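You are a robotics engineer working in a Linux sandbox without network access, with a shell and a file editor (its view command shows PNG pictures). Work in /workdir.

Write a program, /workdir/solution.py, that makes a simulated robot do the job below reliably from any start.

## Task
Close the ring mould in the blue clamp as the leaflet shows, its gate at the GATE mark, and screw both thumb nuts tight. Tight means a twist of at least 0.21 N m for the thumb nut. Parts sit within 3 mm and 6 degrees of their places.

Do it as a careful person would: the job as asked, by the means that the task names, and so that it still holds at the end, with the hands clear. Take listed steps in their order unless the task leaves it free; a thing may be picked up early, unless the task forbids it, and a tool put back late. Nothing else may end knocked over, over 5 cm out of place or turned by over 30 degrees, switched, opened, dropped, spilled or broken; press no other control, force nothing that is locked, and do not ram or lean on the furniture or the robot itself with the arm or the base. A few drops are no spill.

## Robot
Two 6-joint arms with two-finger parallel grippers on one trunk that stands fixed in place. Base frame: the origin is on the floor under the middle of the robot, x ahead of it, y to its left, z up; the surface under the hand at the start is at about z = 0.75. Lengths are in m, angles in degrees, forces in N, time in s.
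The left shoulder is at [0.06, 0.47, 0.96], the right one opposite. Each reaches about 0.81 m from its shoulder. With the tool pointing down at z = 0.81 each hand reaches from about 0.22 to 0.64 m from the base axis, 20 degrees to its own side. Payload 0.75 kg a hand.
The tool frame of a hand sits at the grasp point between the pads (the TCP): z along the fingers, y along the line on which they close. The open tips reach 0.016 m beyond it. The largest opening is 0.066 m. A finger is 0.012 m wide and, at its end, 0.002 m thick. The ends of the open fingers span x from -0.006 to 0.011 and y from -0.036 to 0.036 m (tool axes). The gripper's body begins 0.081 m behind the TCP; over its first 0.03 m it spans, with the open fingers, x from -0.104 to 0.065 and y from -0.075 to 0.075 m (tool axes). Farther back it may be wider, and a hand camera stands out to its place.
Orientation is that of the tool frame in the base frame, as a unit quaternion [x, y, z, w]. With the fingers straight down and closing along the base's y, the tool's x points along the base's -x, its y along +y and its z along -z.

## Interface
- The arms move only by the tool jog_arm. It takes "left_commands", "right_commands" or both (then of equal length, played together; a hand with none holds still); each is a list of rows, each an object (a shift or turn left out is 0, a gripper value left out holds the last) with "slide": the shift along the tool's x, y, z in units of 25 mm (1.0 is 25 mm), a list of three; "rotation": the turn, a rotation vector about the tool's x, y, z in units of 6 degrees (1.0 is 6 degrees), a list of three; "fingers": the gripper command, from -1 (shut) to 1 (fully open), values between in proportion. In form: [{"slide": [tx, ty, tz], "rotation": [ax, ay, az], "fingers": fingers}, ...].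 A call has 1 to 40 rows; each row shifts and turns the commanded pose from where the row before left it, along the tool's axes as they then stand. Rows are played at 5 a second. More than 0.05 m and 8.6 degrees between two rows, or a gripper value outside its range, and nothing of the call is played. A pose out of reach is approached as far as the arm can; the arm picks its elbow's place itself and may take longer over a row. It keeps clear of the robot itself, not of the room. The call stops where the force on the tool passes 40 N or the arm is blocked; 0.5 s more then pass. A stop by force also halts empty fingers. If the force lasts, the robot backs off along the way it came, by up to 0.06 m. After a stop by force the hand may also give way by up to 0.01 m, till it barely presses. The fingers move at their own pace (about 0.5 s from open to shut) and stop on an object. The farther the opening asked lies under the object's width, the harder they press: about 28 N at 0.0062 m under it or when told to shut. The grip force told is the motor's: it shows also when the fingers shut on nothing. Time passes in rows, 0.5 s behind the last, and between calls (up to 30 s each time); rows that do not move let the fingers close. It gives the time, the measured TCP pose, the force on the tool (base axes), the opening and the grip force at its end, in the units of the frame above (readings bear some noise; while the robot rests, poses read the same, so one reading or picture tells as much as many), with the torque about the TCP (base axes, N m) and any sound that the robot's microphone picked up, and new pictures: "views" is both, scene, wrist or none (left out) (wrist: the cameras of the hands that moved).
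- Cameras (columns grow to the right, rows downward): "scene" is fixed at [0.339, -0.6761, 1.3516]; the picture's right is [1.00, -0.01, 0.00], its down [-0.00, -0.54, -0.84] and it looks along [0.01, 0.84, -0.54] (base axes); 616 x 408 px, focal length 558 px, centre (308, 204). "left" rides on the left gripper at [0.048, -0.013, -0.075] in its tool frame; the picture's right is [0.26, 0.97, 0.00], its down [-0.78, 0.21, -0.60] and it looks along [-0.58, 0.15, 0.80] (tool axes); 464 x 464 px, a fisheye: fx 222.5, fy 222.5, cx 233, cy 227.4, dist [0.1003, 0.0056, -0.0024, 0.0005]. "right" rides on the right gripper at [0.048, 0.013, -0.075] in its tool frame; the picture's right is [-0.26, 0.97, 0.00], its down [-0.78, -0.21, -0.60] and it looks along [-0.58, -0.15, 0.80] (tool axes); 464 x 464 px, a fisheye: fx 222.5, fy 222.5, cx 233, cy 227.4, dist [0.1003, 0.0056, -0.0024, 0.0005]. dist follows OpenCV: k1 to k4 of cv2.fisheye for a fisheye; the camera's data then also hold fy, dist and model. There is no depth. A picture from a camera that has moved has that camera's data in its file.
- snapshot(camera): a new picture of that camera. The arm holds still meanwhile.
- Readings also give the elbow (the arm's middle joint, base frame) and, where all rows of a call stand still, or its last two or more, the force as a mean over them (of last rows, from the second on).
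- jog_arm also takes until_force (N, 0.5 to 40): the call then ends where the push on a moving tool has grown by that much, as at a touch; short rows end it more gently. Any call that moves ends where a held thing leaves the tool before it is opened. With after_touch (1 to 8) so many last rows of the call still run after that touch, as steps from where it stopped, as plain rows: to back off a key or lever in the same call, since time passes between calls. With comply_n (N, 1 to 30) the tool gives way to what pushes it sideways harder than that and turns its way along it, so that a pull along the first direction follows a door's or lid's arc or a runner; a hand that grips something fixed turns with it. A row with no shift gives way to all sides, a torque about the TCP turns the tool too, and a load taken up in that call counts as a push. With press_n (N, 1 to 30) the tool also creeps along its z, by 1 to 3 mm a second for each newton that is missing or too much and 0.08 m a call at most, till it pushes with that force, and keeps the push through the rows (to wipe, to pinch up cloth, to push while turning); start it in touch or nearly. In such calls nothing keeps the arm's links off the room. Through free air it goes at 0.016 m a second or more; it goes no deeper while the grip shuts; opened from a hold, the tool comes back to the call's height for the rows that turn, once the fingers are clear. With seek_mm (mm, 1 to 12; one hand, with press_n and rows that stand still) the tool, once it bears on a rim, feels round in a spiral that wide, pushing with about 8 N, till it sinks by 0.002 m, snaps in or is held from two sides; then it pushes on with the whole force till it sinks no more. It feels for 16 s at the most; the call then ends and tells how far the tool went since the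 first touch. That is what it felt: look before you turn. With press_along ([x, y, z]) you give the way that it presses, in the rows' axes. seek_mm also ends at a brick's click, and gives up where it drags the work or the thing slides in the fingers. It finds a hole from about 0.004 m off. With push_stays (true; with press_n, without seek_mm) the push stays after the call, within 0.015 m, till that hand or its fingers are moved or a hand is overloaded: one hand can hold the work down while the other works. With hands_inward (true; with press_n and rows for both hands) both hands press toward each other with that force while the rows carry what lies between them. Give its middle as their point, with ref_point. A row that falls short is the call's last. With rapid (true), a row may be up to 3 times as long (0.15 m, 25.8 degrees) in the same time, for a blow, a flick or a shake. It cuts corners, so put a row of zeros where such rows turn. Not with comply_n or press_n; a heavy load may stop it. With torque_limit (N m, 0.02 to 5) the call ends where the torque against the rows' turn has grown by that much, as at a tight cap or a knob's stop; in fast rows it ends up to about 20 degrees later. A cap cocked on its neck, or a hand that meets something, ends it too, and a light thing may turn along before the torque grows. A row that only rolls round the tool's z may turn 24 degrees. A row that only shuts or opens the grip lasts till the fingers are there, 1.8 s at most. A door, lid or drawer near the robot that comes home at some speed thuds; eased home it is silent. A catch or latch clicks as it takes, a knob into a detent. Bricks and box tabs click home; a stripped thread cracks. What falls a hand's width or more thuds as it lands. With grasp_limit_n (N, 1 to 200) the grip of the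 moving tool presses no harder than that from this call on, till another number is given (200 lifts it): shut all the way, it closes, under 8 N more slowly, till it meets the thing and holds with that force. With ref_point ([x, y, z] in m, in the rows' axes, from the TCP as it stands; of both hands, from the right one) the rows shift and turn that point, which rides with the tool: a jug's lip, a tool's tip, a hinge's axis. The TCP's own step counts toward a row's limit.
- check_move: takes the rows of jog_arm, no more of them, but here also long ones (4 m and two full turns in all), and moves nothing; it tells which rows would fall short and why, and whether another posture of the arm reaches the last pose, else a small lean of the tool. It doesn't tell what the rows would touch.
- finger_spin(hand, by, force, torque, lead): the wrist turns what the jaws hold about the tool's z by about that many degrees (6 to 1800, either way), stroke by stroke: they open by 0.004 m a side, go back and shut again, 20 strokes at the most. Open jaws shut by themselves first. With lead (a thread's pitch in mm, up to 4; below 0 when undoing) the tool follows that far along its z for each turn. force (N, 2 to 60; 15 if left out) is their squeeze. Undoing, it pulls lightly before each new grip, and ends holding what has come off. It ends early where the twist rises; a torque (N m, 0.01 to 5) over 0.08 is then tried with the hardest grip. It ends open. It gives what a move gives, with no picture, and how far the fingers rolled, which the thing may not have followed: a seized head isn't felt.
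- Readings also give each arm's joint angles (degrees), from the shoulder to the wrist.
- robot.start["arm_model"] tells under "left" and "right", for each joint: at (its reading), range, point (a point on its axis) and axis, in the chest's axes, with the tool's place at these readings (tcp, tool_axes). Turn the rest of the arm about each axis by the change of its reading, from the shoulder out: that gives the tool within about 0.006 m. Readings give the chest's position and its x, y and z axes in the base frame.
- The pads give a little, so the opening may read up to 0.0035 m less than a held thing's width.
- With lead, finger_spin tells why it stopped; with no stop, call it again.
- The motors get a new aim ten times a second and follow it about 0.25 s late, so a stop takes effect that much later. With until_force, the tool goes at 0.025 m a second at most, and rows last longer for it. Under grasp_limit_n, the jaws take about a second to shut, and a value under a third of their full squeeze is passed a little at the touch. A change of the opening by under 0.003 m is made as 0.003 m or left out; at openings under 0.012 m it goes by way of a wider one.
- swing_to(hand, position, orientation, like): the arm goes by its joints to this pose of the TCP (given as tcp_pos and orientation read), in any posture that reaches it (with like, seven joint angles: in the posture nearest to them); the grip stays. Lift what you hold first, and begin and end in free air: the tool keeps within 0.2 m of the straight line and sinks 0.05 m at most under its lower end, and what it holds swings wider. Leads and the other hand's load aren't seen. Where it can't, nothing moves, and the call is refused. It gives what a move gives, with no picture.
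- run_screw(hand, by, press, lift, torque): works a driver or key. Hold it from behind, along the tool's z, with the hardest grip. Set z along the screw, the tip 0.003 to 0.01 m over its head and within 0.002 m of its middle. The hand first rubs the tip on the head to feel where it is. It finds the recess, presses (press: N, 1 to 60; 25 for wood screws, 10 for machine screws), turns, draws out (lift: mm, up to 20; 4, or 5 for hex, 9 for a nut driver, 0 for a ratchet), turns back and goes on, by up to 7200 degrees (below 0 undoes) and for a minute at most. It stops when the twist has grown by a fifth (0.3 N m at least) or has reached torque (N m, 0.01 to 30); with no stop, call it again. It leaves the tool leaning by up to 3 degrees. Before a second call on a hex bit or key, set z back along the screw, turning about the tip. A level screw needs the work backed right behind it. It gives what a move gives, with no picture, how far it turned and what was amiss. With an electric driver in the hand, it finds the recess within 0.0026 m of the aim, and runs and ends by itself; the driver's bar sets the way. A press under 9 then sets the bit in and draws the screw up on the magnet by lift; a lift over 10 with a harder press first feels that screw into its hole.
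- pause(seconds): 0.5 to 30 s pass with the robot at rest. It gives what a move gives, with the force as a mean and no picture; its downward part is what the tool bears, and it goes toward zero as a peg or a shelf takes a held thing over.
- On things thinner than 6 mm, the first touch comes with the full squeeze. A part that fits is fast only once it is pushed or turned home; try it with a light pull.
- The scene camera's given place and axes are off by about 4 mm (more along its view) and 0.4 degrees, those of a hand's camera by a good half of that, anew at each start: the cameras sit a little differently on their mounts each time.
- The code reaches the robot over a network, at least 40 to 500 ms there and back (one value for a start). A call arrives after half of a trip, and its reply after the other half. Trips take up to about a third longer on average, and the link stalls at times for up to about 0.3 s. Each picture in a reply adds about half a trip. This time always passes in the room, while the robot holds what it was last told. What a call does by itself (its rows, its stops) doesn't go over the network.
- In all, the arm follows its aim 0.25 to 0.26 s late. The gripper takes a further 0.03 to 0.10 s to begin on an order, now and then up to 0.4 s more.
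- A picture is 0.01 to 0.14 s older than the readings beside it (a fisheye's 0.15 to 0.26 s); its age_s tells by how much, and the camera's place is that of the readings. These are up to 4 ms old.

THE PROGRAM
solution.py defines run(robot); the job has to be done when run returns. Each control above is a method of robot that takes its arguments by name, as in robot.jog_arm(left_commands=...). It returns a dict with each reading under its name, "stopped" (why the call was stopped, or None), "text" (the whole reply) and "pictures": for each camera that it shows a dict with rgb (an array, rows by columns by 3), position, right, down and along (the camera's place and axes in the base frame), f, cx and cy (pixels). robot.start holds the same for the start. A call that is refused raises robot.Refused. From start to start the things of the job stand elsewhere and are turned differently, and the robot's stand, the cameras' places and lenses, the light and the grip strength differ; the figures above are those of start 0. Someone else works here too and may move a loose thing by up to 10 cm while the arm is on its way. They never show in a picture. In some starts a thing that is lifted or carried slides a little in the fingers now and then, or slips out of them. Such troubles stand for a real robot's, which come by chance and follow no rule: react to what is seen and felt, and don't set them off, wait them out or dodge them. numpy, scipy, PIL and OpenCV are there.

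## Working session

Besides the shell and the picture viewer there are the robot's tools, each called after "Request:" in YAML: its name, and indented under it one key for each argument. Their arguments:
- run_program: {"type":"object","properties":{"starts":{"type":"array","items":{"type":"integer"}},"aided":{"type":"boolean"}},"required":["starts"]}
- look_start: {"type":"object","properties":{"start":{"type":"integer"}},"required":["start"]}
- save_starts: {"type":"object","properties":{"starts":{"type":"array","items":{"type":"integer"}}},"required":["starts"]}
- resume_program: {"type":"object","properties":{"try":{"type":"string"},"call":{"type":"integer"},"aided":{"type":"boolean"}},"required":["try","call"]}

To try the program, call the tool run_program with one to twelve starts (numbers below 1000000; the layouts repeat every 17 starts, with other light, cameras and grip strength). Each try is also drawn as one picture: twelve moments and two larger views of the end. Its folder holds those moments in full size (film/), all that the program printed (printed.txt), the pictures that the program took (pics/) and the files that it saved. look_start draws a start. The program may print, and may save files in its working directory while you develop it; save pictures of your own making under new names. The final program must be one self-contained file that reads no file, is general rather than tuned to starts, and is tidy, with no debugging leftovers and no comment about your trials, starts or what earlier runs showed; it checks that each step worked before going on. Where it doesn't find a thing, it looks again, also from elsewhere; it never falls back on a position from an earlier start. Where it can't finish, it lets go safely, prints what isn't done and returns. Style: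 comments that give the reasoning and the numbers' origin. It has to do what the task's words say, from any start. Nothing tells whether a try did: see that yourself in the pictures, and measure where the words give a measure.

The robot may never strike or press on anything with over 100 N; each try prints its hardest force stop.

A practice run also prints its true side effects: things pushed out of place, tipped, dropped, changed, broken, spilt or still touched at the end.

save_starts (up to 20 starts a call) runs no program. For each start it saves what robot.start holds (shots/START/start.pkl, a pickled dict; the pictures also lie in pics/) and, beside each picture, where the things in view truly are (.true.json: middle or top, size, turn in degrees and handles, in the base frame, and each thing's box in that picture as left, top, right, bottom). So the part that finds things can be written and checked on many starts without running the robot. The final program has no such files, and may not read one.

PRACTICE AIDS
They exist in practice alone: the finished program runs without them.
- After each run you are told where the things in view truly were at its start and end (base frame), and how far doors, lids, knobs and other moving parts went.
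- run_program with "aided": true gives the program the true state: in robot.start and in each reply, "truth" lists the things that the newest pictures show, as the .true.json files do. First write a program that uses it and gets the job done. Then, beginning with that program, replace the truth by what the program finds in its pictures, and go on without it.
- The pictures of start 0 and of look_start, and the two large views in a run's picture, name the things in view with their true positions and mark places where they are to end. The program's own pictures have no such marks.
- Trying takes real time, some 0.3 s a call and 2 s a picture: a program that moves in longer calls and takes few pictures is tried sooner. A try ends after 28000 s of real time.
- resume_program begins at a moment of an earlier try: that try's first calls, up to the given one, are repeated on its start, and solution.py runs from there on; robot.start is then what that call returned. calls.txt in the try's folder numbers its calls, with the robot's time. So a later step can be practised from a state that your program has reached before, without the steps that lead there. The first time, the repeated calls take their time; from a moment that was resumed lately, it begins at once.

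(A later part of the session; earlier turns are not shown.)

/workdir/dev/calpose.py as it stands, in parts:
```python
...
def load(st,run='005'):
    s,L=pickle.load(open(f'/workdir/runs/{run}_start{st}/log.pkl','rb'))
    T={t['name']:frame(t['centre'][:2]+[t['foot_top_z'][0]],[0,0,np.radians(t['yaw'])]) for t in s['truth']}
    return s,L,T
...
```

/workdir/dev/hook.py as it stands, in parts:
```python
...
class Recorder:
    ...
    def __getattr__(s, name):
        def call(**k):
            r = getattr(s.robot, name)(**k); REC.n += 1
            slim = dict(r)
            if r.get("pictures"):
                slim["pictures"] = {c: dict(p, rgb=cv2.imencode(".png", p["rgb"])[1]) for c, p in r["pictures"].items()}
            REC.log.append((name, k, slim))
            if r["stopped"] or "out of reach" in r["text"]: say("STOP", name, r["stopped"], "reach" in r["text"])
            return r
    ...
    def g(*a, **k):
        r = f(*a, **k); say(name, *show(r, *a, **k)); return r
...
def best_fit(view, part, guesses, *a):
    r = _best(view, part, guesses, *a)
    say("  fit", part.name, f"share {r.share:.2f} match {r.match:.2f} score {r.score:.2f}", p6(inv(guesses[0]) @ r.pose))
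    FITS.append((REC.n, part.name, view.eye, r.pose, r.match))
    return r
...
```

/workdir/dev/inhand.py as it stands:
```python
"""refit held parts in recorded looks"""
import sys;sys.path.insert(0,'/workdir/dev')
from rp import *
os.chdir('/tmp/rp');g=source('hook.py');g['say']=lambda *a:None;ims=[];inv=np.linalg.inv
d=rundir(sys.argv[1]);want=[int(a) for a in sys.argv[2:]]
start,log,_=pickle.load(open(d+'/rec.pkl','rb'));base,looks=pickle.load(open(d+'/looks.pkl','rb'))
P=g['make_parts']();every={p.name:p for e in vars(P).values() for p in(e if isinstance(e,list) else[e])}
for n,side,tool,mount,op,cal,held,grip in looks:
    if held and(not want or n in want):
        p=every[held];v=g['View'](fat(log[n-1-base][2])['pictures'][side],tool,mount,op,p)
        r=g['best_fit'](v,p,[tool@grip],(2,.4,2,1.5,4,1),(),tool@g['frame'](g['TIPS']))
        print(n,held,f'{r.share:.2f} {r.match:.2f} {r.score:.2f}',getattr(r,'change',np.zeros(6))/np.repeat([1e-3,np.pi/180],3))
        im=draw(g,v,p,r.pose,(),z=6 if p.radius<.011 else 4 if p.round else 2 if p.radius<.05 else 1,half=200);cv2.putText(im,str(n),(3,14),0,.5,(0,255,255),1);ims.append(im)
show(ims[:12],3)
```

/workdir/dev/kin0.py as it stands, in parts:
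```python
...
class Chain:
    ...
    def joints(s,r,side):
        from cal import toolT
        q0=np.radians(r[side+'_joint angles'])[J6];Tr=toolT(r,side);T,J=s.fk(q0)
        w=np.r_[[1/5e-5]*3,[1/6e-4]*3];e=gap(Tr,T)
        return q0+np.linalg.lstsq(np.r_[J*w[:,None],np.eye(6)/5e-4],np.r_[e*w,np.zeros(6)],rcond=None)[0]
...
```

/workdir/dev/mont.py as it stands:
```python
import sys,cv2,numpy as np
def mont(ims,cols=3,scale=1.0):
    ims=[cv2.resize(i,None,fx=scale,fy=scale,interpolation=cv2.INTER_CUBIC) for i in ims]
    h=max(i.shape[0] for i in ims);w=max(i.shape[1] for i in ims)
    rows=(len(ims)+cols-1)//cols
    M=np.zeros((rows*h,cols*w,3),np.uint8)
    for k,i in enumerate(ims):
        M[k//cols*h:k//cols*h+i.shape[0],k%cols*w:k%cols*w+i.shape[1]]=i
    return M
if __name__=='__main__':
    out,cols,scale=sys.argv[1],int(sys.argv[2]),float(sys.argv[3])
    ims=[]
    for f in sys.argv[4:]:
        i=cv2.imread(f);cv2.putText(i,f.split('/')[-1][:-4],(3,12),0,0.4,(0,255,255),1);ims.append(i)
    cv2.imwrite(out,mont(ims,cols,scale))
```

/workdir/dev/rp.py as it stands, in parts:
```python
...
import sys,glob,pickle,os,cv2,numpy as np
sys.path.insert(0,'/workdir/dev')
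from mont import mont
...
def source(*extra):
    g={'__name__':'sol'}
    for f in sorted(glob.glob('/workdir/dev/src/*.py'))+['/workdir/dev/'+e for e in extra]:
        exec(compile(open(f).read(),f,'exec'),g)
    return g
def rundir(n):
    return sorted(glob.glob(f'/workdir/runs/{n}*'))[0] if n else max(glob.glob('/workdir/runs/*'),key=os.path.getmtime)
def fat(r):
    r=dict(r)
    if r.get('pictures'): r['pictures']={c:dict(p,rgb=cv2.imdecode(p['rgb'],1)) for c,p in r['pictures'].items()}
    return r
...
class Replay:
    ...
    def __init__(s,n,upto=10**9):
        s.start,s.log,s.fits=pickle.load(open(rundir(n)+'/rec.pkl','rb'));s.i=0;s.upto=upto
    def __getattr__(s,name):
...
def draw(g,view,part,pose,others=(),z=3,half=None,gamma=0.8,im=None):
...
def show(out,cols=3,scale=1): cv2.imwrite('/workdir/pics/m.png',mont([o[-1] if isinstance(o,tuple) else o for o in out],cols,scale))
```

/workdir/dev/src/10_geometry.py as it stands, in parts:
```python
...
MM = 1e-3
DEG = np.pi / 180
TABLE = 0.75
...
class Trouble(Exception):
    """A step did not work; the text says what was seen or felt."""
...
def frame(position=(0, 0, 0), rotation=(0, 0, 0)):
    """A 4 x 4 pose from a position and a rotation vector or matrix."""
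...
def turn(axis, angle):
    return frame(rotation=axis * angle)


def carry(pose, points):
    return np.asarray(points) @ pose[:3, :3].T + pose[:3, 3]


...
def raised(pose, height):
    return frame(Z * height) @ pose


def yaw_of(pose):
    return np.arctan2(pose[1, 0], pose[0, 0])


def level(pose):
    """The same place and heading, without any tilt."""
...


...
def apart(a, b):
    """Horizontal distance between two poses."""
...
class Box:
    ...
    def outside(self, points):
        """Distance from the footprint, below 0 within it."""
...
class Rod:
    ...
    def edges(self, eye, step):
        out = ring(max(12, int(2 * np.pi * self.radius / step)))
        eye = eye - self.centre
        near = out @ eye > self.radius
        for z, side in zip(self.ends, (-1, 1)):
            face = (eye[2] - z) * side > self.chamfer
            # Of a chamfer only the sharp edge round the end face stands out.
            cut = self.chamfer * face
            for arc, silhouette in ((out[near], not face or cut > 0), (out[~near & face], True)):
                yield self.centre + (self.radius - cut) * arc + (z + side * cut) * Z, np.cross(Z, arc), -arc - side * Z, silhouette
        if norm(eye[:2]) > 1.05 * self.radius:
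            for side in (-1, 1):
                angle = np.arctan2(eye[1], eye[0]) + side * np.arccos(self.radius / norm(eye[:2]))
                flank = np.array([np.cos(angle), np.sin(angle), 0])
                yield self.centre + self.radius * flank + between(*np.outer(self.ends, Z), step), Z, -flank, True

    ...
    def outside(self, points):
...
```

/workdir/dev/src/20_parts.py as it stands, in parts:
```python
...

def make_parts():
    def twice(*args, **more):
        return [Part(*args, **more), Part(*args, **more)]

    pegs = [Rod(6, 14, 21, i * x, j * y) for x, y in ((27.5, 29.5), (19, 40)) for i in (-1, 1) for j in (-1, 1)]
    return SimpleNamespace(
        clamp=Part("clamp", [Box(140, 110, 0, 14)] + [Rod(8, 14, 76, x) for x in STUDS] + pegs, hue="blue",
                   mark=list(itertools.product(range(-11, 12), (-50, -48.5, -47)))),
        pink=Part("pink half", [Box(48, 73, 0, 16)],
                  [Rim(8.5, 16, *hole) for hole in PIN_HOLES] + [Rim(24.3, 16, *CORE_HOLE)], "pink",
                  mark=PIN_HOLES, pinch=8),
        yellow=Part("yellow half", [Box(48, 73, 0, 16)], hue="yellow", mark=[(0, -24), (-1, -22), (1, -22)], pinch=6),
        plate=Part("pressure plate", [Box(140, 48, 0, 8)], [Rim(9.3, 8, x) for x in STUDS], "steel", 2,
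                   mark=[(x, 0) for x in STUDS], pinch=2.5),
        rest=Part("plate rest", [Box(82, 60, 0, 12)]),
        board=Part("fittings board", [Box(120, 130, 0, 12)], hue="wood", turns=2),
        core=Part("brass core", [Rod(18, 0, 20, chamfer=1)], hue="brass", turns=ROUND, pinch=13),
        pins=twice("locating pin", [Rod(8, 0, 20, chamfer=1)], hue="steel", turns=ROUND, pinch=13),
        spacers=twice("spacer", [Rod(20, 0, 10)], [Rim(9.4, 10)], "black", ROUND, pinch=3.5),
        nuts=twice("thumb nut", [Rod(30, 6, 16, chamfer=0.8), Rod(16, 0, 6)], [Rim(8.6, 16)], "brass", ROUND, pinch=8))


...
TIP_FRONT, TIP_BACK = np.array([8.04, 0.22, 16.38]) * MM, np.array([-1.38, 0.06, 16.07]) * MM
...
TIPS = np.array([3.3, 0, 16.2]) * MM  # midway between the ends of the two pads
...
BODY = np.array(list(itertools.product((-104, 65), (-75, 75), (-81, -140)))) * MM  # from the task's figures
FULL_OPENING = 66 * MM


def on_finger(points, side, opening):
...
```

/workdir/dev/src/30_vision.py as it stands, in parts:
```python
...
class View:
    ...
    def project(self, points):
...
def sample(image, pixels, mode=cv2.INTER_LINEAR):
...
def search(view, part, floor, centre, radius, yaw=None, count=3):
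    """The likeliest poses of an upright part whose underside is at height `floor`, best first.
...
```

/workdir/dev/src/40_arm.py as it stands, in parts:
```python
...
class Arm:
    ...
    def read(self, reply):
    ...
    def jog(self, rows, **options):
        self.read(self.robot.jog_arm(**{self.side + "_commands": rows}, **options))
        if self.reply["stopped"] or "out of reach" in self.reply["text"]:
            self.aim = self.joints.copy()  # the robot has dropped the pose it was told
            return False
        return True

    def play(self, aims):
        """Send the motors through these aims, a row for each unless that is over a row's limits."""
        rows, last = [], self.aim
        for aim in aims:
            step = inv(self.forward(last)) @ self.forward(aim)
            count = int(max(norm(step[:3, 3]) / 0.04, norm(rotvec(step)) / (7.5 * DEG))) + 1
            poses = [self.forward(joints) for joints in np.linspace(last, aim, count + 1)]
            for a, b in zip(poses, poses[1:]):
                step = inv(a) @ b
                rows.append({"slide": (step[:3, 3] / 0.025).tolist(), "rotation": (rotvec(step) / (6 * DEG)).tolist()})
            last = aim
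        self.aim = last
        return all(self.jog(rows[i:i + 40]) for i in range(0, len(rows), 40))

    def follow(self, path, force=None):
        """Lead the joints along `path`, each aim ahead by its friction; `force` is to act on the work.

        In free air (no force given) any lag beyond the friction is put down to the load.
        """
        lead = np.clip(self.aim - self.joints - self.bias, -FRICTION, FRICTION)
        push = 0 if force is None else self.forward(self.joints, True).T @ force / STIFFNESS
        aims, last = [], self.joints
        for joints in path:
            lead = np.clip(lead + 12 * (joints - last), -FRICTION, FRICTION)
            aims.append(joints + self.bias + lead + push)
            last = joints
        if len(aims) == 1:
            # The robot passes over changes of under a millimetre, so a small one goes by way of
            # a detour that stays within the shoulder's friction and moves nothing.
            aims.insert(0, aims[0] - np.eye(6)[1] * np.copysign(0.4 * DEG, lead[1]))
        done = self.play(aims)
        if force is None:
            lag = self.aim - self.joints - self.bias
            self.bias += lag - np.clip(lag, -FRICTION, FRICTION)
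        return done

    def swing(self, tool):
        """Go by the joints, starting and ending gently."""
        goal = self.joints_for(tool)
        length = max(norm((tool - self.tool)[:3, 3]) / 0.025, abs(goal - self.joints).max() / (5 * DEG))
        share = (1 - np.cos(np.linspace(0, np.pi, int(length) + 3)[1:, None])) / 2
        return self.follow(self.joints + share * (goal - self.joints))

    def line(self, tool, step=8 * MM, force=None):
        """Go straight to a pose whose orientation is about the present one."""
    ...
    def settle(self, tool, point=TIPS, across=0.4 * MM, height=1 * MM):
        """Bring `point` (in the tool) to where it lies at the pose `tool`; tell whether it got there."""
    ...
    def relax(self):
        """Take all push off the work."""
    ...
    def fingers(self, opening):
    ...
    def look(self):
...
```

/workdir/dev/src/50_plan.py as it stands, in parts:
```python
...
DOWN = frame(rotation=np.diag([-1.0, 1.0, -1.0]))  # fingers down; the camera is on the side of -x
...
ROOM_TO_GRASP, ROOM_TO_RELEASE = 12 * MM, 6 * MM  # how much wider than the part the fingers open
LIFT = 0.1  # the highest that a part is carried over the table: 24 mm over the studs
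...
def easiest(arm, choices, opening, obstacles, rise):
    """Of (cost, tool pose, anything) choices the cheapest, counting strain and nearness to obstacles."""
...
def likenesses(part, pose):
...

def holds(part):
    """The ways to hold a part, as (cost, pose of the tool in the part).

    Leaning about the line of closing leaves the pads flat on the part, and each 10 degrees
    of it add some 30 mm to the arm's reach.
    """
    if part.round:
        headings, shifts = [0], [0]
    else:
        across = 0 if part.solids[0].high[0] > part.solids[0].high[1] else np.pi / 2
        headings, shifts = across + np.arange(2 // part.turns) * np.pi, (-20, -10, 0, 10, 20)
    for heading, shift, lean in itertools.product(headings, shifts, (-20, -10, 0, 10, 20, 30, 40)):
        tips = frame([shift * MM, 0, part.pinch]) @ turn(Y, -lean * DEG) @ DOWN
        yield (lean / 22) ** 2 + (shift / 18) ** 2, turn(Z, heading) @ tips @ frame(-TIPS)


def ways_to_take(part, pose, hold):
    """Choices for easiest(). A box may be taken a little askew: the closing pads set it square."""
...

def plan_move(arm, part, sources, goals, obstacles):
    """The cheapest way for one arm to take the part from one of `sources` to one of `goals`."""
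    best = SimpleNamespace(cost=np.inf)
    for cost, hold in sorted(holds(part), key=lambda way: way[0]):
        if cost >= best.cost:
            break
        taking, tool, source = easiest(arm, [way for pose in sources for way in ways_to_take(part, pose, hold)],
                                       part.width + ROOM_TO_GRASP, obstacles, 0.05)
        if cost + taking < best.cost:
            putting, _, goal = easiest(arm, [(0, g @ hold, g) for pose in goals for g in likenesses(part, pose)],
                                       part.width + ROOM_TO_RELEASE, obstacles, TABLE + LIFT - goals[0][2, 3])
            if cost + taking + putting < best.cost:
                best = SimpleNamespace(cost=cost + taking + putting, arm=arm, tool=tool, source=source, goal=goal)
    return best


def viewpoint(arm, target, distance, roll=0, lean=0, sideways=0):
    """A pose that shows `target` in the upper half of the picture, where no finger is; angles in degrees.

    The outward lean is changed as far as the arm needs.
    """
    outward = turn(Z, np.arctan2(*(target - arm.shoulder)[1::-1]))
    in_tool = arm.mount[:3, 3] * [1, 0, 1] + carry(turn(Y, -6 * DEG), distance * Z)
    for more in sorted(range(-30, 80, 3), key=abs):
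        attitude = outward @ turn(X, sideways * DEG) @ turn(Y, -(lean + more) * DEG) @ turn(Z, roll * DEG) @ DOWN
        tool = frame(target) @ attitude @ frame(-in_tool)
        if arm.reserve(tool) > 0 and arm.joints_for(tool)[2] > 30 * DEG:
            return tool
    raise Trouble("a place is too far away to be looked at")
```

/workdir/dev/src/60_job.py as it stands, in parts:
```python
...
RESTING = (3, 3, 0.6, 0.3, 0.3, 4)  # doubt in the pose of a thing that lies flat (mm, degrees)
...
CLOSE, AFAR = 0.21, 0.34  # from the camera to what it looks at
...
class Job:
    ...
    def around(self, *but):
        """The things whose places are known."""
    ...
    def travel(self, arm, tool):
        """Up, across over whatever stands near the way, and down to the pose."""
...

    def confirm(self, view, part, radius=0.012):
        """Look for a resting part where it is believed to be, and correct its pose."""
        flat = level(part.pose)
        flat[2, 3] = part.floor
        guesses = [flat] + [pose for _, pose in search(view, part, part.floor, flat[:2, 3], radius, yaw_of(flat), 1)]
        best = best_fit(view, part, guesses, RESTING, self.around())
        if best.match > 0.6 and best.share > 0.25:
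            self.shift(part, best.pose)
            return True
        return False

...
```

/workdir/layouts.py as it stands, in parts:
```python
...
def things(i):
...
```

View /workdir/pics/m.png

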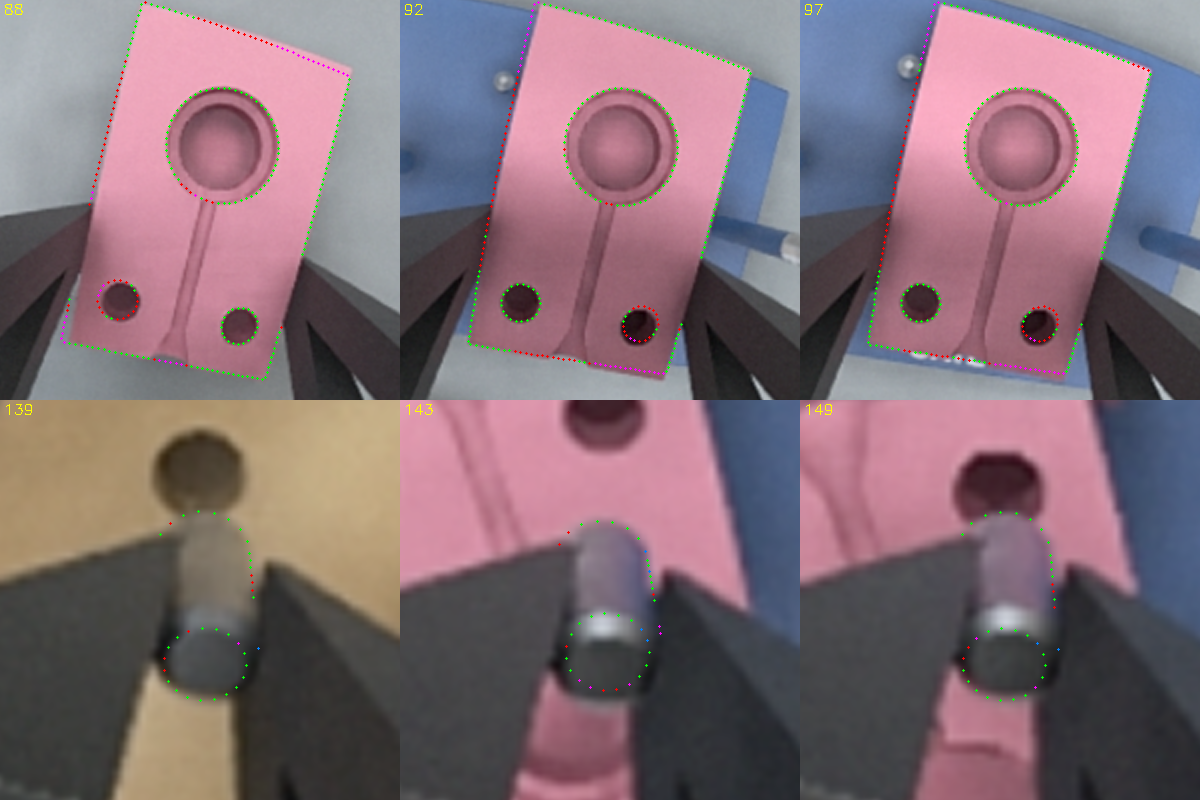

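```bash
cd /workdir; cat > /tmp/v.py <<'E'
import sys;sys.path.insert(0,'/workdir/dev')
from rp import *
os.chdir('/tmp/rp');g=source('hook.py');g['say']=lambda *a:None;ims=[];inv=np.linalg.inv
d=rundir('020')
start,log,_=pickle.load(open(d+'/rec.pkl','rb'));base,looks=pickle.load(open(d+'/looks.pkl','rb'))
P=g['make_parts']();p=P.pink
for n,side,tool,mount,op,cal,held,grip in looks:
    if n==88:
        v=g['View'](fat(log[n-1-base][2])['pictures'][side],tool,mount,op,p);print(g['p6'](grip),op)
        ims.append(draw(g,v,p,tool@grip,(),z=2,half=220))
        for reaches in((7,5,4,3,2,2),(14,10,7,5,4,3,2,2),(20,14,14,10,10,7,7,5,4,3,2,2)):
          for doubt in((2,.4,2,1.5,4,1),(5,5,5,5,5,5)):
            r=g['fit']([(v,p)],tool@grip,tool@g['frame'](g['TIPS']),doubt,(),reaches)
            print(reaches,f'{r.share:.2f} {r.match:.2f} {r.score:.2f}',r.change/np.repeat([1e-3,np.pi/180],3))
        ims.append(draw(g,v,p,r.pose,(),z=2,half=220))
show(ims,3)
E
python3 /tmp/v.py
```

```text
[ 10.31   0.    27.25 116.46 116.46  20.43] 0.0451
(7, 5, 4, 3, 2, 2) 0.88 0.70 0.56 [ 0.31 -0.74  0.38  1.49  0.11  0.14]
(7, 5, 4, 3, 2, 2) 0.88 0.70 0.56 [ 0.32 -0.75  0.37  1.7   0.06  0.26]
(14, 10, 7, 5, 4, 3, 2, 2) 0.88 0.70 0.56 [ 0.31 -0.74  0.38  1.54  0.12  0.16]
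(14, 10, 7, 5, 4, 3, 2, 2) 0.87 0.69 0.56 [ 0.32 -0.75  0.36  1.7   0.05  0.25]
(20, 14, 14, 10, 10, 7, 7, 5, 4, 3, 2, 2) 0.88 0.70 0.56 [ 0.31 -0.74  0.38  1.47  0.1   0.13]
(20, 14, 14, 10, 10, 7, 7, 5, 4, 3, 2, 2) 0.88 0.70 0.56 [ 0.32 -0.76  0.37  1.58  0.09  0.19]
```

View /workdir/pics/m.png

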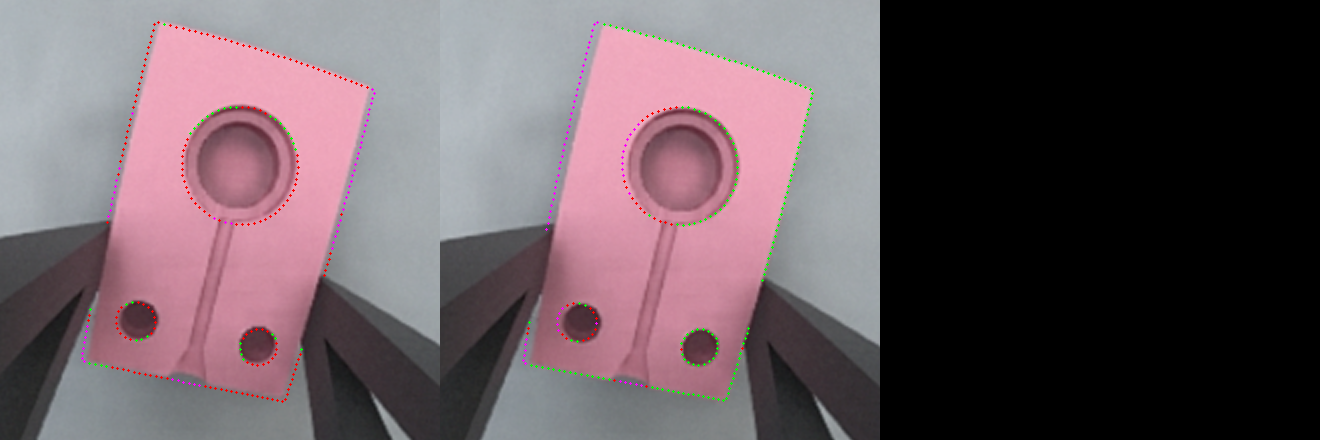

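```bash
cd /workdir
python3 - <<'E'
p='dev/src/10_geometry.py';s=open(p).read()
s=s.replace('''            # Of a chamfer only the sharp edge round the end face stands out.
            cut = self.chamfer * face
            for arc, silhouette in ((out[near], not face or cut > 0), (out[~near & face], True)):
''','''            # On the near side of a chamfer only the edge of the end face stands out; on the far side both blur into one.
            cut = self.chamfer * face
            for arc, cut, silhouette in ((out[near], cut, not face or cut > 0), (out[~near & face], cut / 2, True)):
''')
open(p,'w').write(s)

p='dev/src/20_parts.py';s=open(p).read()
s=s.replace("FULL_OPENING = 66 * MM\n","FULL_OPENING = 66 * MM\nPAD_GIVE = 1.5 * MM  # how much less than a hard thing's width the opening reads\n")
open(p,'w').write(s)

p='dev/src/40_arm.py';s=open(p).read()
s=s.replace('''        if self.reply["stopped"] or "out of reach" in self.reply["text"]:
            self.aim = self.joints.copy()  # the robot has dropped the pose it was told
            return False
        return True
''','''        stopped = self.reply["stopped"]
        if stopped or "out of reach" in self.reply["text"]:
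            self.aim = self.joints.copy()  # the robot has dropped the pose it was told
        if self.held and self.opening < self.held.width - 5 * MM:
            part, self.held = self.held, None
            raise Trouble(f"the {part.name} has left the fingers")
        if stopped:
            raise Trouble(f"the {self.side} arm was stopped: {stopped}")
''')
s=s.replace("        return all(self.jog(rows[i:i + 40]) for i in range(0, len(rows), 40))","        for first in range(0, len(rows), 40):\n            self.jog(rows[first:first + 40])")
s=s.replace("        done = self.play(aims)\n","        self.play(aims)\n").replace("        return done\n","")
s=s.replace("        return self.follow(","        self.follow(")
open(p,'w').write(s)

p='dev/src/50_plan.py';s=open(p).read()
s=s.replace("def holds(part):","def holds(part, upright):")
s=s.replace('''    for heading, shift, lean in itertools.product(headings, shifts, (-20, -10, 0, 10, 20, 30, 40)):
        tips = frame([shift * MM, 0, part.pinch]) @ turn(Y, -lean * DEG) @ DOWN
        yield (lean / 22) ** 2 + (shift / 18) ** 2, turn(Z, heading) @ tips @ frame(-TIPS)
''','''    if upright:  # on the axis that the wrist rolls about
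        yield 0, frame(Z * part.pinch) @ DOWN @ frame(-TIPS * Z)
        return
    for heading, shift, lean in itertools.product(headings, shifts, (-20, -10, 0, 10, 20, 30, 40)):
        corner = (TIP_FRONT - TIPS)[0] * abs(np.sin(lean * DEG))
        tips = frame([shift * MM, 0, part.pinch + corner]) @ turn(Y, -lean * DEG) @ DOWN
        yield (lean / 22) ** 2 + (shift / 18) ** 2, turn(Z, heading) @ tips @ frame(-TIPS)
''')
a=s.index("def plan_move");b=s.index("def viewpoint")
s=s[:a]+'''def plan_move(arm, part, source, goals, obstacles, upright=False):
    """The cheapest way for one arm to take the part from the pose `source` to one of `goals`."""
    best = SimpleNamespace(cost=np.inf)
    for cost, hold in sorted(holds(part, upright), key=lambda way: way[0]):
        if cost >= best.cost:
            break
        taking, tool, likeness = easiest(arm, ways_to_take(part, source, hold), part.width + ROOM_TO_GRASP, obstacles, 0.05)
        if cost + taking < best.cost:
            putting, _, goal = ways_to_put(arm, part, hold, goals, obstacles)
            if cost + taking + putting < best.cost:
                best = SimpleNamespace(cost=cost + taking + putting, arm=arm, tool=tool, source=likeness, goal=goal)
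    return best


def ways_to_put(arm, part, hold, goals, obstacles):
    """The result of easiest() for a part that is held so; its last item is the pose that the part gets."""
    choices = [(0, pose @ hold, pose) for goal in goals for pose in likenesses(part, goal)]
    return easiest(arm, choices, part.width + ROOM_TO_RELEASE, obstacles, TABLE + LIFT - goals[0][2, 3])


'''+s[b:]
s=s.replace("ways_to_put","best_way_to_put")
open(p,'w').write(s)

p='dev/src/60_job.py';s=open(p).read()
a=s.index("    def confirm")
s=s[:a]+'''    def confirm(self, view, part, radius=0.018, doubt=RESTING):
        """Look for a resting part where it is believed to be, and correct its pose."""
        flat = level(part.pose)
        flat[2, 3] = part.floor
        guesses = [flat]
        if radius:
            guesses.append(search(view, part, part.floor, flat[:2, 3], radius, yaw_of(flat), 1)[0][1])
        best = best_fit(view, part, guesses, doubt, self.around())
        if best.match > 0.6 and best.score > 0.4 and best.share > 0.25:
            self.shift(part, best.pose)
            return True
        return False

    def shift(self, part, pose):
        """Give a part a new pose, and take along what rests on it."""
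        for other in self.around():
            if other.base is part:
                self.shift(other, pose @ inv(part.pose) @ other.pose)
        part.pose = pose

    def feel_grip(self, arm, view):
        """Measure how the held part sits in the fingers."""
        part = arm.held
        # The halves are of rubber and get narrower in the grip.
        squash = np.diag([min(1, (arm.opening + PAD_GIVE) / part.width) if part.turns == 1 else 1, 1, 1, 1])
        found = best_fit(view, part, [part.pose @ squash], HELD, self.around(), arm.tool @ frame(TIPS))
        pose = found.pose @ inv(squash)
        # A pin is so small and mirrors so much that only a plain slide is believed.
        if found.match > 0.6 and (part not in self.parts.pins or apart(pose, part.pose) > 1.5 * MM):
            arm.grip, part.pose = inv(arm.tool) @ pose, pose

    def free_places(self, part):
        """Poses on the bare table between the arms that have room for the part, the handiest first."""
        self.travel(self.left, viewpoint(self.left, np.array([0.33, 0.04, TABLE]), AFAR))
        view = self.left.look()
        cell = 4 * MM
        grid = np.dstack(np.meshgrid(np.arange(0.15, 0.55, cell), np.arange(-0.2, 0.3, cell), TABLE))
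        pixels = view.project(grid)
        light, *tints = np.moveaxis(sample(cv2.GaussianBlur(view.tones, (0, 0), 1), pixels), 2, 0)
        bare = (sample(view.free, pixels, cv2.INTER_NEAREST) > 0) & (light > 0.5) & (np.hypot(*tints) < 0.1 * light)
        for other in self.around(part):
            bare &= other.solids[0].outside(carry(inv(other.pose), grid)) > 0
        taken = cKDTree(grid[~bare])
        places = [frame([x, y, TABLE], Z * yaw) for x in np.arange(0.26, 0.46, 0.015) for y in np.arange(-0.1, 0.2, 0.015)
                  for yaw in ([0] if part.round else np.arange(0, 360 / part.turns, 15) * DEG)]
        rim = np.unique(part.clouds[0] * [1, 1, 0], axis=0)
        places = [pose for pose in places if taken.query(carry(pose, rim))[0].min() > 16 * MM]
        return sorted(places, key=lambda pose: max(norm(arm.shoulder - pose[:3, 3]) for arm in (self.left, self.right)))

    # ---- taking and putting

    def take(self, plan, part):
        arm = plan.arm
        part.pose = plan.source
        hold = inv(part.pose) @ plan.tool
        self.travel(arm, raised(plan.tool, 0.05))
        arm.fingers(part.width + ROOM_TO_GRASP)
        for height, radius in (part.height + 6 * MM, 0.018), (3 * MM, 0.006):
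            if not self.confirm(arm.look(), part, radius):
                raise Trouble(f"the {part.name} isn't where it was seen")
            tool = level(part.pose) @ hold
            arm.settle(raised(tool, height), across=1 * MM, height=2.5 * MM)
        arm.settle(tool, across=0.6 * MM, height=0.8 * MM)
        arm.relax()
        arm.fingers(0)
        if abs(arm.opening + PAD_GIVE - part.width) > 3 * MM:
            raise Trouble(f"the fingers didn't close on the {part.name}")
        arm.held, arm.grip, part.base = part, squeezed(inv(arm.tool) @ part.pose, part), None
        arm.line(raised(arm.tool, 0.025), step=4 * MM)

    def sink(self, arm, tool, force):
        """Go straight down to the pose, pushing with up to `force` where it sticks; gives the height left."""
        push = 0
        while True:
            left = arm.tool[2, 3] - tool[2, 3]
            arm.line(raised(tool, max(left - 3 * MM, -3 * MM)), force=-push * Z)
            gain = left - (arm.tool[2, 3] - tool[2, 3])
            if gain < 0.7 * MM and push >= force:
                return left - gain
            push = push + 2 if gain < 0.7 * MM else max(push - 2, 0) if gain > 2.5 * MM else push

    def put(self, arm, base, seat, entry):
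        """Lower the held part to the pose `seat` on `base`; it may first touch at `entry` above that."""
        part = arm.held
        cost, _, pose = best_way_to_put(arm, part, inv(arm.grip), [base.pose @ seat], self.around(part))
        if cost == np.inf:
            raise Trouble(f"the {part.name} can't be put in as it is held")
        seat = inv(base.pose) @ pose
        self.travel(arm, raised(pose @ inv(arm.grip), entry + 0.022))
        self.aim_at(arm, base, seat, entry + 0.01, 1.2 * MM)
        for ahead, aside in TRIALS:
            self.aim_at(arm, base, frame(inv(base.pose)[:3, :3] @ level(arm.tool)[:3, :2] @ [ahead * MM, aside * MM]) @ seat,
                        entry + 2.5 * MM, 0.4 * MM)
            left = self.sink(arm, base.pose @ seat @ inv(arm.grip), 4)
            if left < entry / 2:
                return left
            arm.line(raised(arm.tool, entry + 6 * MM - left))
        raise Trouble(f"the {part.name} doesn't go in")

    def aim_at(self, arm, base, seat, height, across):
        """Measure the held part and its seat in one picture, and bring it over that."""
        view = arm.look()
        self.feel_grip(arm, view)
        if not self.confirm(view, self.parts.clamp):
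            raise Trouble("the clamp isn't where it was seen")
        if base is not self.parts.clamp:
            self.confirm(view, base, 0, SEATED)
        arm.settle(raised(base.pose @ seat @ inv(arm.grip), height), arm.grip[:3, 3], across)

    def let_go(self, arm):
        part = arm.held
        arm.relax()
        arm.held, part.floor = None, part.pose[2, 3]
        arm.fingers(part.width + ROOM_TO_RELEASE)
        arm.line(raised(arm.tool, part.height + 0.015), step=4 * MM)

    def set_down(self, arm, places):
        """Stand the held part on the table, at the easiest of these places."""
        part = arm.held
        cost, tool, pose = best_way_to_put(arm, part, inv(arm.grip), places, self.around(part))
        if cost == np.inf:
            raise Trouble(f"there is no room to set the {part.name} down")
        self.travel(arm, raised(tool, 0.025))
        self.feel_grip(arm, arm.look())
        tool = pose @ inv(arm.grip)
        arm.settle(raised(tool, 6 * MM), arm.grip[:3, 3], 2 * MM, 2 * MM)
        self.sink(arm, tool, 2)
        self.let_go(arm)
        part.floor = TABLE

    def fetch(self, part, goal):
        """Get the part into the left hand, by way of the table if that makes for easier grasps."""
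        obstacles, upright = self.around(part), part in self.parts.nuts
        def last_leg(source):
            return plan_move(self.left, part, source, [goal], obstacles, upright)

        direct = last_leg(part.pose)
        if direct.cost > EASY:
            cost, first = direct.cost - 2, None
            places = self.free_places(part)
            for place in places[:8] + places[8:120:8]:
                second = last_leg(place)
                for arm in (self.right, self.left) if second.cost < cost else ():
                    plan = plan_move(arm, part, part.pose, [place], obstacles)
                    if max(plan.cost, second.cost) < cost:
                        cost, first = max(plan.cost, second.cost), plan
            if first:
                self.take(first, part)
                self.set_down(first.arm, [first.goal])
                direct = last_leg(part.pose)
        if direct.cost == np.inf:
            raise Trouble(f"there is no way to take the {part.name} to its place")
        self.take(direct, part)


def squeezed(grip, part):
    """The pose of a part in the tool once the pads have centred it and set it square."""
    axis = np.cross(grip[:3, 2], np.cross(Y, grip[:3, 2])) if part.round else grip[:3, abs(grip[1, :2]).argmax()]
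    square = frame(rotation=np.cross(axis * np.sign(axis[1]), Y))
    grip = frame(TIPS) @ square @ frame(-TIPS) @ grip
    grip[1, 3] = 0
    return grip
'''
s=s.replace("FREE = ","""SEATED = (0.6, 0.6, 0.5, 0.3, 0.3, 1)  # the same, for a part that sits in the clamp
HELD = (2, 0.4, 2, 1.5, 4, 1)  # in the tool: the pads fix it sideways; along them it can slide and pivot
EASY = 4  # the cost of a move that leans the hand by about 35 degrees
# Offsets (mm, along and across the pads) to try when a part doesn't enter; its chamfer catches within 1.2 mm.
TRIALS = (0, 0), (0, 0), (1.5, 0), (-1.5, 0), (0, 1.3), (0, -1.3), (3, 0), (-3, 0)
FREE = """)
open(p,'w').write(s)
E
cat > dev/evalplan.py <<'E'
"""planner over all layouts, with true poses"""
import sys,time;sys.path.insert(0,'/workdir/dev');sys.path.insert(0,'/workdir')
from rp import *
from layouts import things
from multiprocessing import Pool
def one(i):
    os.chdir('/tmp/rp');g=source('hook.py');g['say']=lambda *a:None;globals().update({k:g[k] for k in'frame MM Z DEG TABLE carry inv norm plan_move'.split()})
    class R:pass
    R.start=pickle.load(open(f'/workdir/shots/{i}/start.pkl','rb'));job=g['Job'](R);P=job.parts;used=[];t0=time.time()
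    for p in job.everything:
        for t in g['truths']({'truth':things(i)},p):
            if t not in used:used.append(t);p.pose=g['true_pose'](t);p.floor=p.pose[2,3];break
    P.rest.pose=None
    L=job.left;c=P.clamp;studs=carry(c.pose,[[x*MM,0,0] for x in(-55,55)]);far=norm((studs-L.shoulder)[:,:2],axis=1).max();out=[f'{i:2d} far {far:.3f}']
    if far>.57:
        d=(L.shoulder-c.pose[:3,3])*[1,1,0];c.pose=frame(d/norm(d)*(far-.57))@c.pose
    def places(part):
        ps=[frame([x,y,TABLE],Z*yaw) for x in np.arange(0.26,0.46,0.015) for y in np.arange(-0.1,0.2,0.015) for yaw in([0] if part.round else np.arange(0,360/part.turns,15)*DEG)]
        rim=np.unique(part.clouds[0]*[1,1,0],axis=0)
        ps=[q for q in ps if carry(q,rim)[:,0].min()>.255 and all(o.solids[0].outside(carry(inv(o.pose)@q,rim)).min()>.016 for o in job.around(part))]
        return sorted(ps,key=lambda pose:max(norm(arm.shoulder-pose[:3,3]) for arm in(job.left,job.right)))
    job.free_places=places
    def take(plan,part):
        lean=np.degrees(np.arccos(-plan.tool[2,2]));out.append(f'{plan.arm.side[0]}{plan.cost:.1f}/{lean:.0f}');part.pose=plan.goal
    job.take=take;job.set_down=lambda *a:None
    for part,seat in[(P.pink,(0,0,14)),(P.pins[0],(-14,-25,20)),(P.pins[1],(14,-25,20)),(P.core,(0,12,20)),(P.yellow,(0,0,30)),(P.plate,(0,0,46)),(P.spacers[0],(55,0,54)),(P.spacers[1],(-55,0,54)),(P.nuts[0],(55,0,64)),(P.nuts[1],(-55,0,64))]:
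        out.append('|');goal=c.pose@frame(np.array(seat)*MM)
        try:job.fetch(part,goal)
        except g['Trouble'] as e:out.append('FAIL')
        part.pose=goal
    return ' '.join(out)+f'  {time.time()-t0:.0f}s'
if __name__=='__main__':
    with Pool(2) as pool:
        for r in pool.imap(one,[int(a) for a in sys.argv[1:]] or range(17)):print(r,flush=True)
E
export OMP_NUM_THREADS=1; time python3 dev/evalplan.py
```

```text
 0 far 0.548 | l1.7/20 | l1.1/10 | l1.3/10 | l1.7/20 | l1.0/0 | r1.6/10 l2.0/10 | l1.7/10 | l2.8/20 | r0.1/0 l0.1/0 | r0.1/0 l0.1/0  11s
 1 far 0.570 | l1.8/20 | l1.6/10 | l2.1/20 | l3.0/30 | l1.0/0 | r1.2/10 l2.1/10 | l2.3/20 | r1.2/0 l1.2/0 | r0.1/0 l0.3/0 | r0.1/0 l0.1/0  20s
 2 far 0.526 | l1.8/20 | l0.9/0 | l1.1/10 | l1.7/20 | l0.7/0 | l4.0/30 | l1.4/10 | l2.3/20 | r0.4/10 l0.1/0 | r0.1/0 l0.1/0  16s
 3 far 0.563 | l2.3/10 | l0.9/0 | l1.1/10 | l1.6/20 | l0.7/0 | r1.3/10 l2.0/10 | l1.4/10 | l2.1/20 | r0.1/0 l0.2/0 | r0.1/0 l0.1/0  12s
 4 far 0.593 | l1.9/20 | l1.1/10 | l1.5/10 | l2.0/20 | l0.7/0 | r1.5/10 l2.1/10 | l1.6/10 | l2.9/20 | r0.1/0 l0.3/0 | r0.1/0 l0.1/0  11s
 5 far 0.586 | l1.5/20 | l1.8/20 | l2.8/30 | r0.0/0 l0.7/0 | l0.8/0 | r1.0/0 l1.9/10 | l2.5/20 | r1.2/0 l1.2/0 | r0.1/0 l0.3/0 | r0.1/0 l0.1/0  20s
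 6 far 0.509 | l1.5/20 | l0.9/0 | l0.9/0 | l0.8/0 | l0.8/0 | r4.4/40 l1.9/10 | l1.2/0 | l1.4/10 | l0.4/0 | r0.3/0 l0.1/0  9s
 7 far 0.556 | l1.6/20 | l1.1/10 | l1.3/10 | l1.8/20 | l2.2/20 | l4.9/40 | l1.5/10 | l2.7/20 | r0.4/10 l0.1/0 | r0.1/0 l0.1/0  13s
 8 far 0.598 | l1.7/20 | l2.2/20 | l3.5/30 | r0.0/0 l0.7/0 | l0.9/0 | r1.0/0 l2.0/10 | l2.8/20 | r1.1/0 l1.2/0 | r0.1/0 l0.3/0 | r0.1/0 l0.1/0  21s
 9 far 0.658 | l1.9/20 | l2.9/30 | r0.1/0 l0.8/0 | r0.0/0 l0.7/0 | l1.0/0 | r1.8/10 l2.0/10 | l3.9/30 | r1.2/0 l1.4/10 | r0.1/0 l0.1/0 | r0.2/0 l0.3/0  20smultiprocessing.pool.RemoteTraceback: 
"""
Traceback (most recent call last):
  File "/workdir/dev/evalplan.py", line 28, in one
    try:job.fetch(part,goal)
        ~~~~~~~~~^^^^^^^^^^^
  File "/workdir/dev/src/60_job.py", line 341, in fetch
    direct = last_leg(part.pose)
  File "/workdir/dev/src/60_job.py", line 339, in last_leg
    return plan_move(self.left, part, source, [goal], obstacles, upright)
  File "/workdir/dev/src/50_plan.py", line 91, in plan_move
    taking, tool, likeness = easiest(arm, ways_to_take(part, source, hold), part.width + ROOM_TO_GRASP, obstacles, 0.05)
                             ~~~~~~~^^^^^^^^^^^^^^^^^^^^^^^^^^^^^^^^^^^^^^^^^^^^^^^^^^^^^^^^^^^^^^^^^^^^^^^^^^^^^^^^^^^^
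  File "/workdir/dev/src/50_plan.py", line 40, in easiest
    rated = [(cost + strain(arm, tool, rise), tool, extra) for cost, tool, extra in choices]
                                                                                    ^^^^^^^
  File "/workdir/dev/src/50_plan.py", line 80, in ways_to_take
    for (skew, roll), likeness in itertools.product(skews, likenesses(part, pose)):
                                                           ~~~~~~~~~~^^^^^^^^^^^^
  File "/workdir/dev/src/50_plan.py", line 52, in likenesses
    return [pose @ turn(Z, 2 * np.pi * k / part.turns) for k in range(part.turns)]
            ~~~~~^~~~~~~~~~~~~~~~~~~~~~~~~~~~~~~~~~~~~
ValueError: matmul: Input operand 0 does not have enough dimensions (has 0, gufunc core with signature (n?,k),(k,m?)->(n?,m?) requires 1)
"""

The above exception was the direct cause of the following exception:

Traceback (most recent call last):
  File "/workdir/dev/evalplan.py", line 34, in <module>
    for r in pool.imap(one,[int(a) for a in sys.argv[1:]] or range(17)):print(r,flush=True)
             ~~~~~~~~~^^^^^^^^^^^^^^^^^^^^^^^^^^^^^^^^^^^^^^^^^^^^^^^^^
ValueError: matmul: Input operand 0 does not have enough dimensions (has 0, gufunc core with signature (n?,k),(k,m?)->(n?,m?) requires 1)

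real	1m19.986s
user	2m29.096s
sys	0m9.779s
```

```bash
cd /workdir; ls; ls dev dev/src; wc -l dev/src/* dev/*.py
```

```text
dev
layouts.py
pics
runs
shots
solution.py
start0
dev:
an1.py
an2.py
an3.py
an4.py
an5.py
an6.py
base0.py
build.sh
cal.py
calfing.py
calpose.py
core0.py
evalplan.py
evalshow.py
evalspot.py
exp.py
exp_survey.py
fing.pkl
hook.py
inhand.py
kin0.py
mont.py
plan_view.py
poses.pkl
re.sh
rp.py
src

dev/src:
10_geometry.py
20_parts.py
30_vision.py
40_arm.py
50_plan.py
60_job.py
   175 dev/src/10_geometry.py
    87 dev/src/20_parts.py
   228 dev/src/30_vision.py
   159 dev/src/40_arm.py
   117 dev/src/50_plan.py
   366 dev/src/60_job.py
    15 dev/an1.py
    29 dev/an2.py
    14 dev/an3.py
    34 dev/an4.py
    31 dev/an5.py
    16 dev/an6.py
    38 dev/base0.py
    23 dev/cal.py
    67 dev/calfing.py
    67 dev/calpose.py
   129 dev/core0.py
    34 dev/evalplan.py
    10 dev/evalshow.py
    32 dev/evalspot.py
    33 dev/exp.py
    12 dev/exp_survey.py
    89 dev/hook.py
    14 dev/inhand.py
    19 dev/kin0.py
    15 dev/mont.py
    15 dev/plan_view.py
    52 dev/rp.py
  1920 total
```

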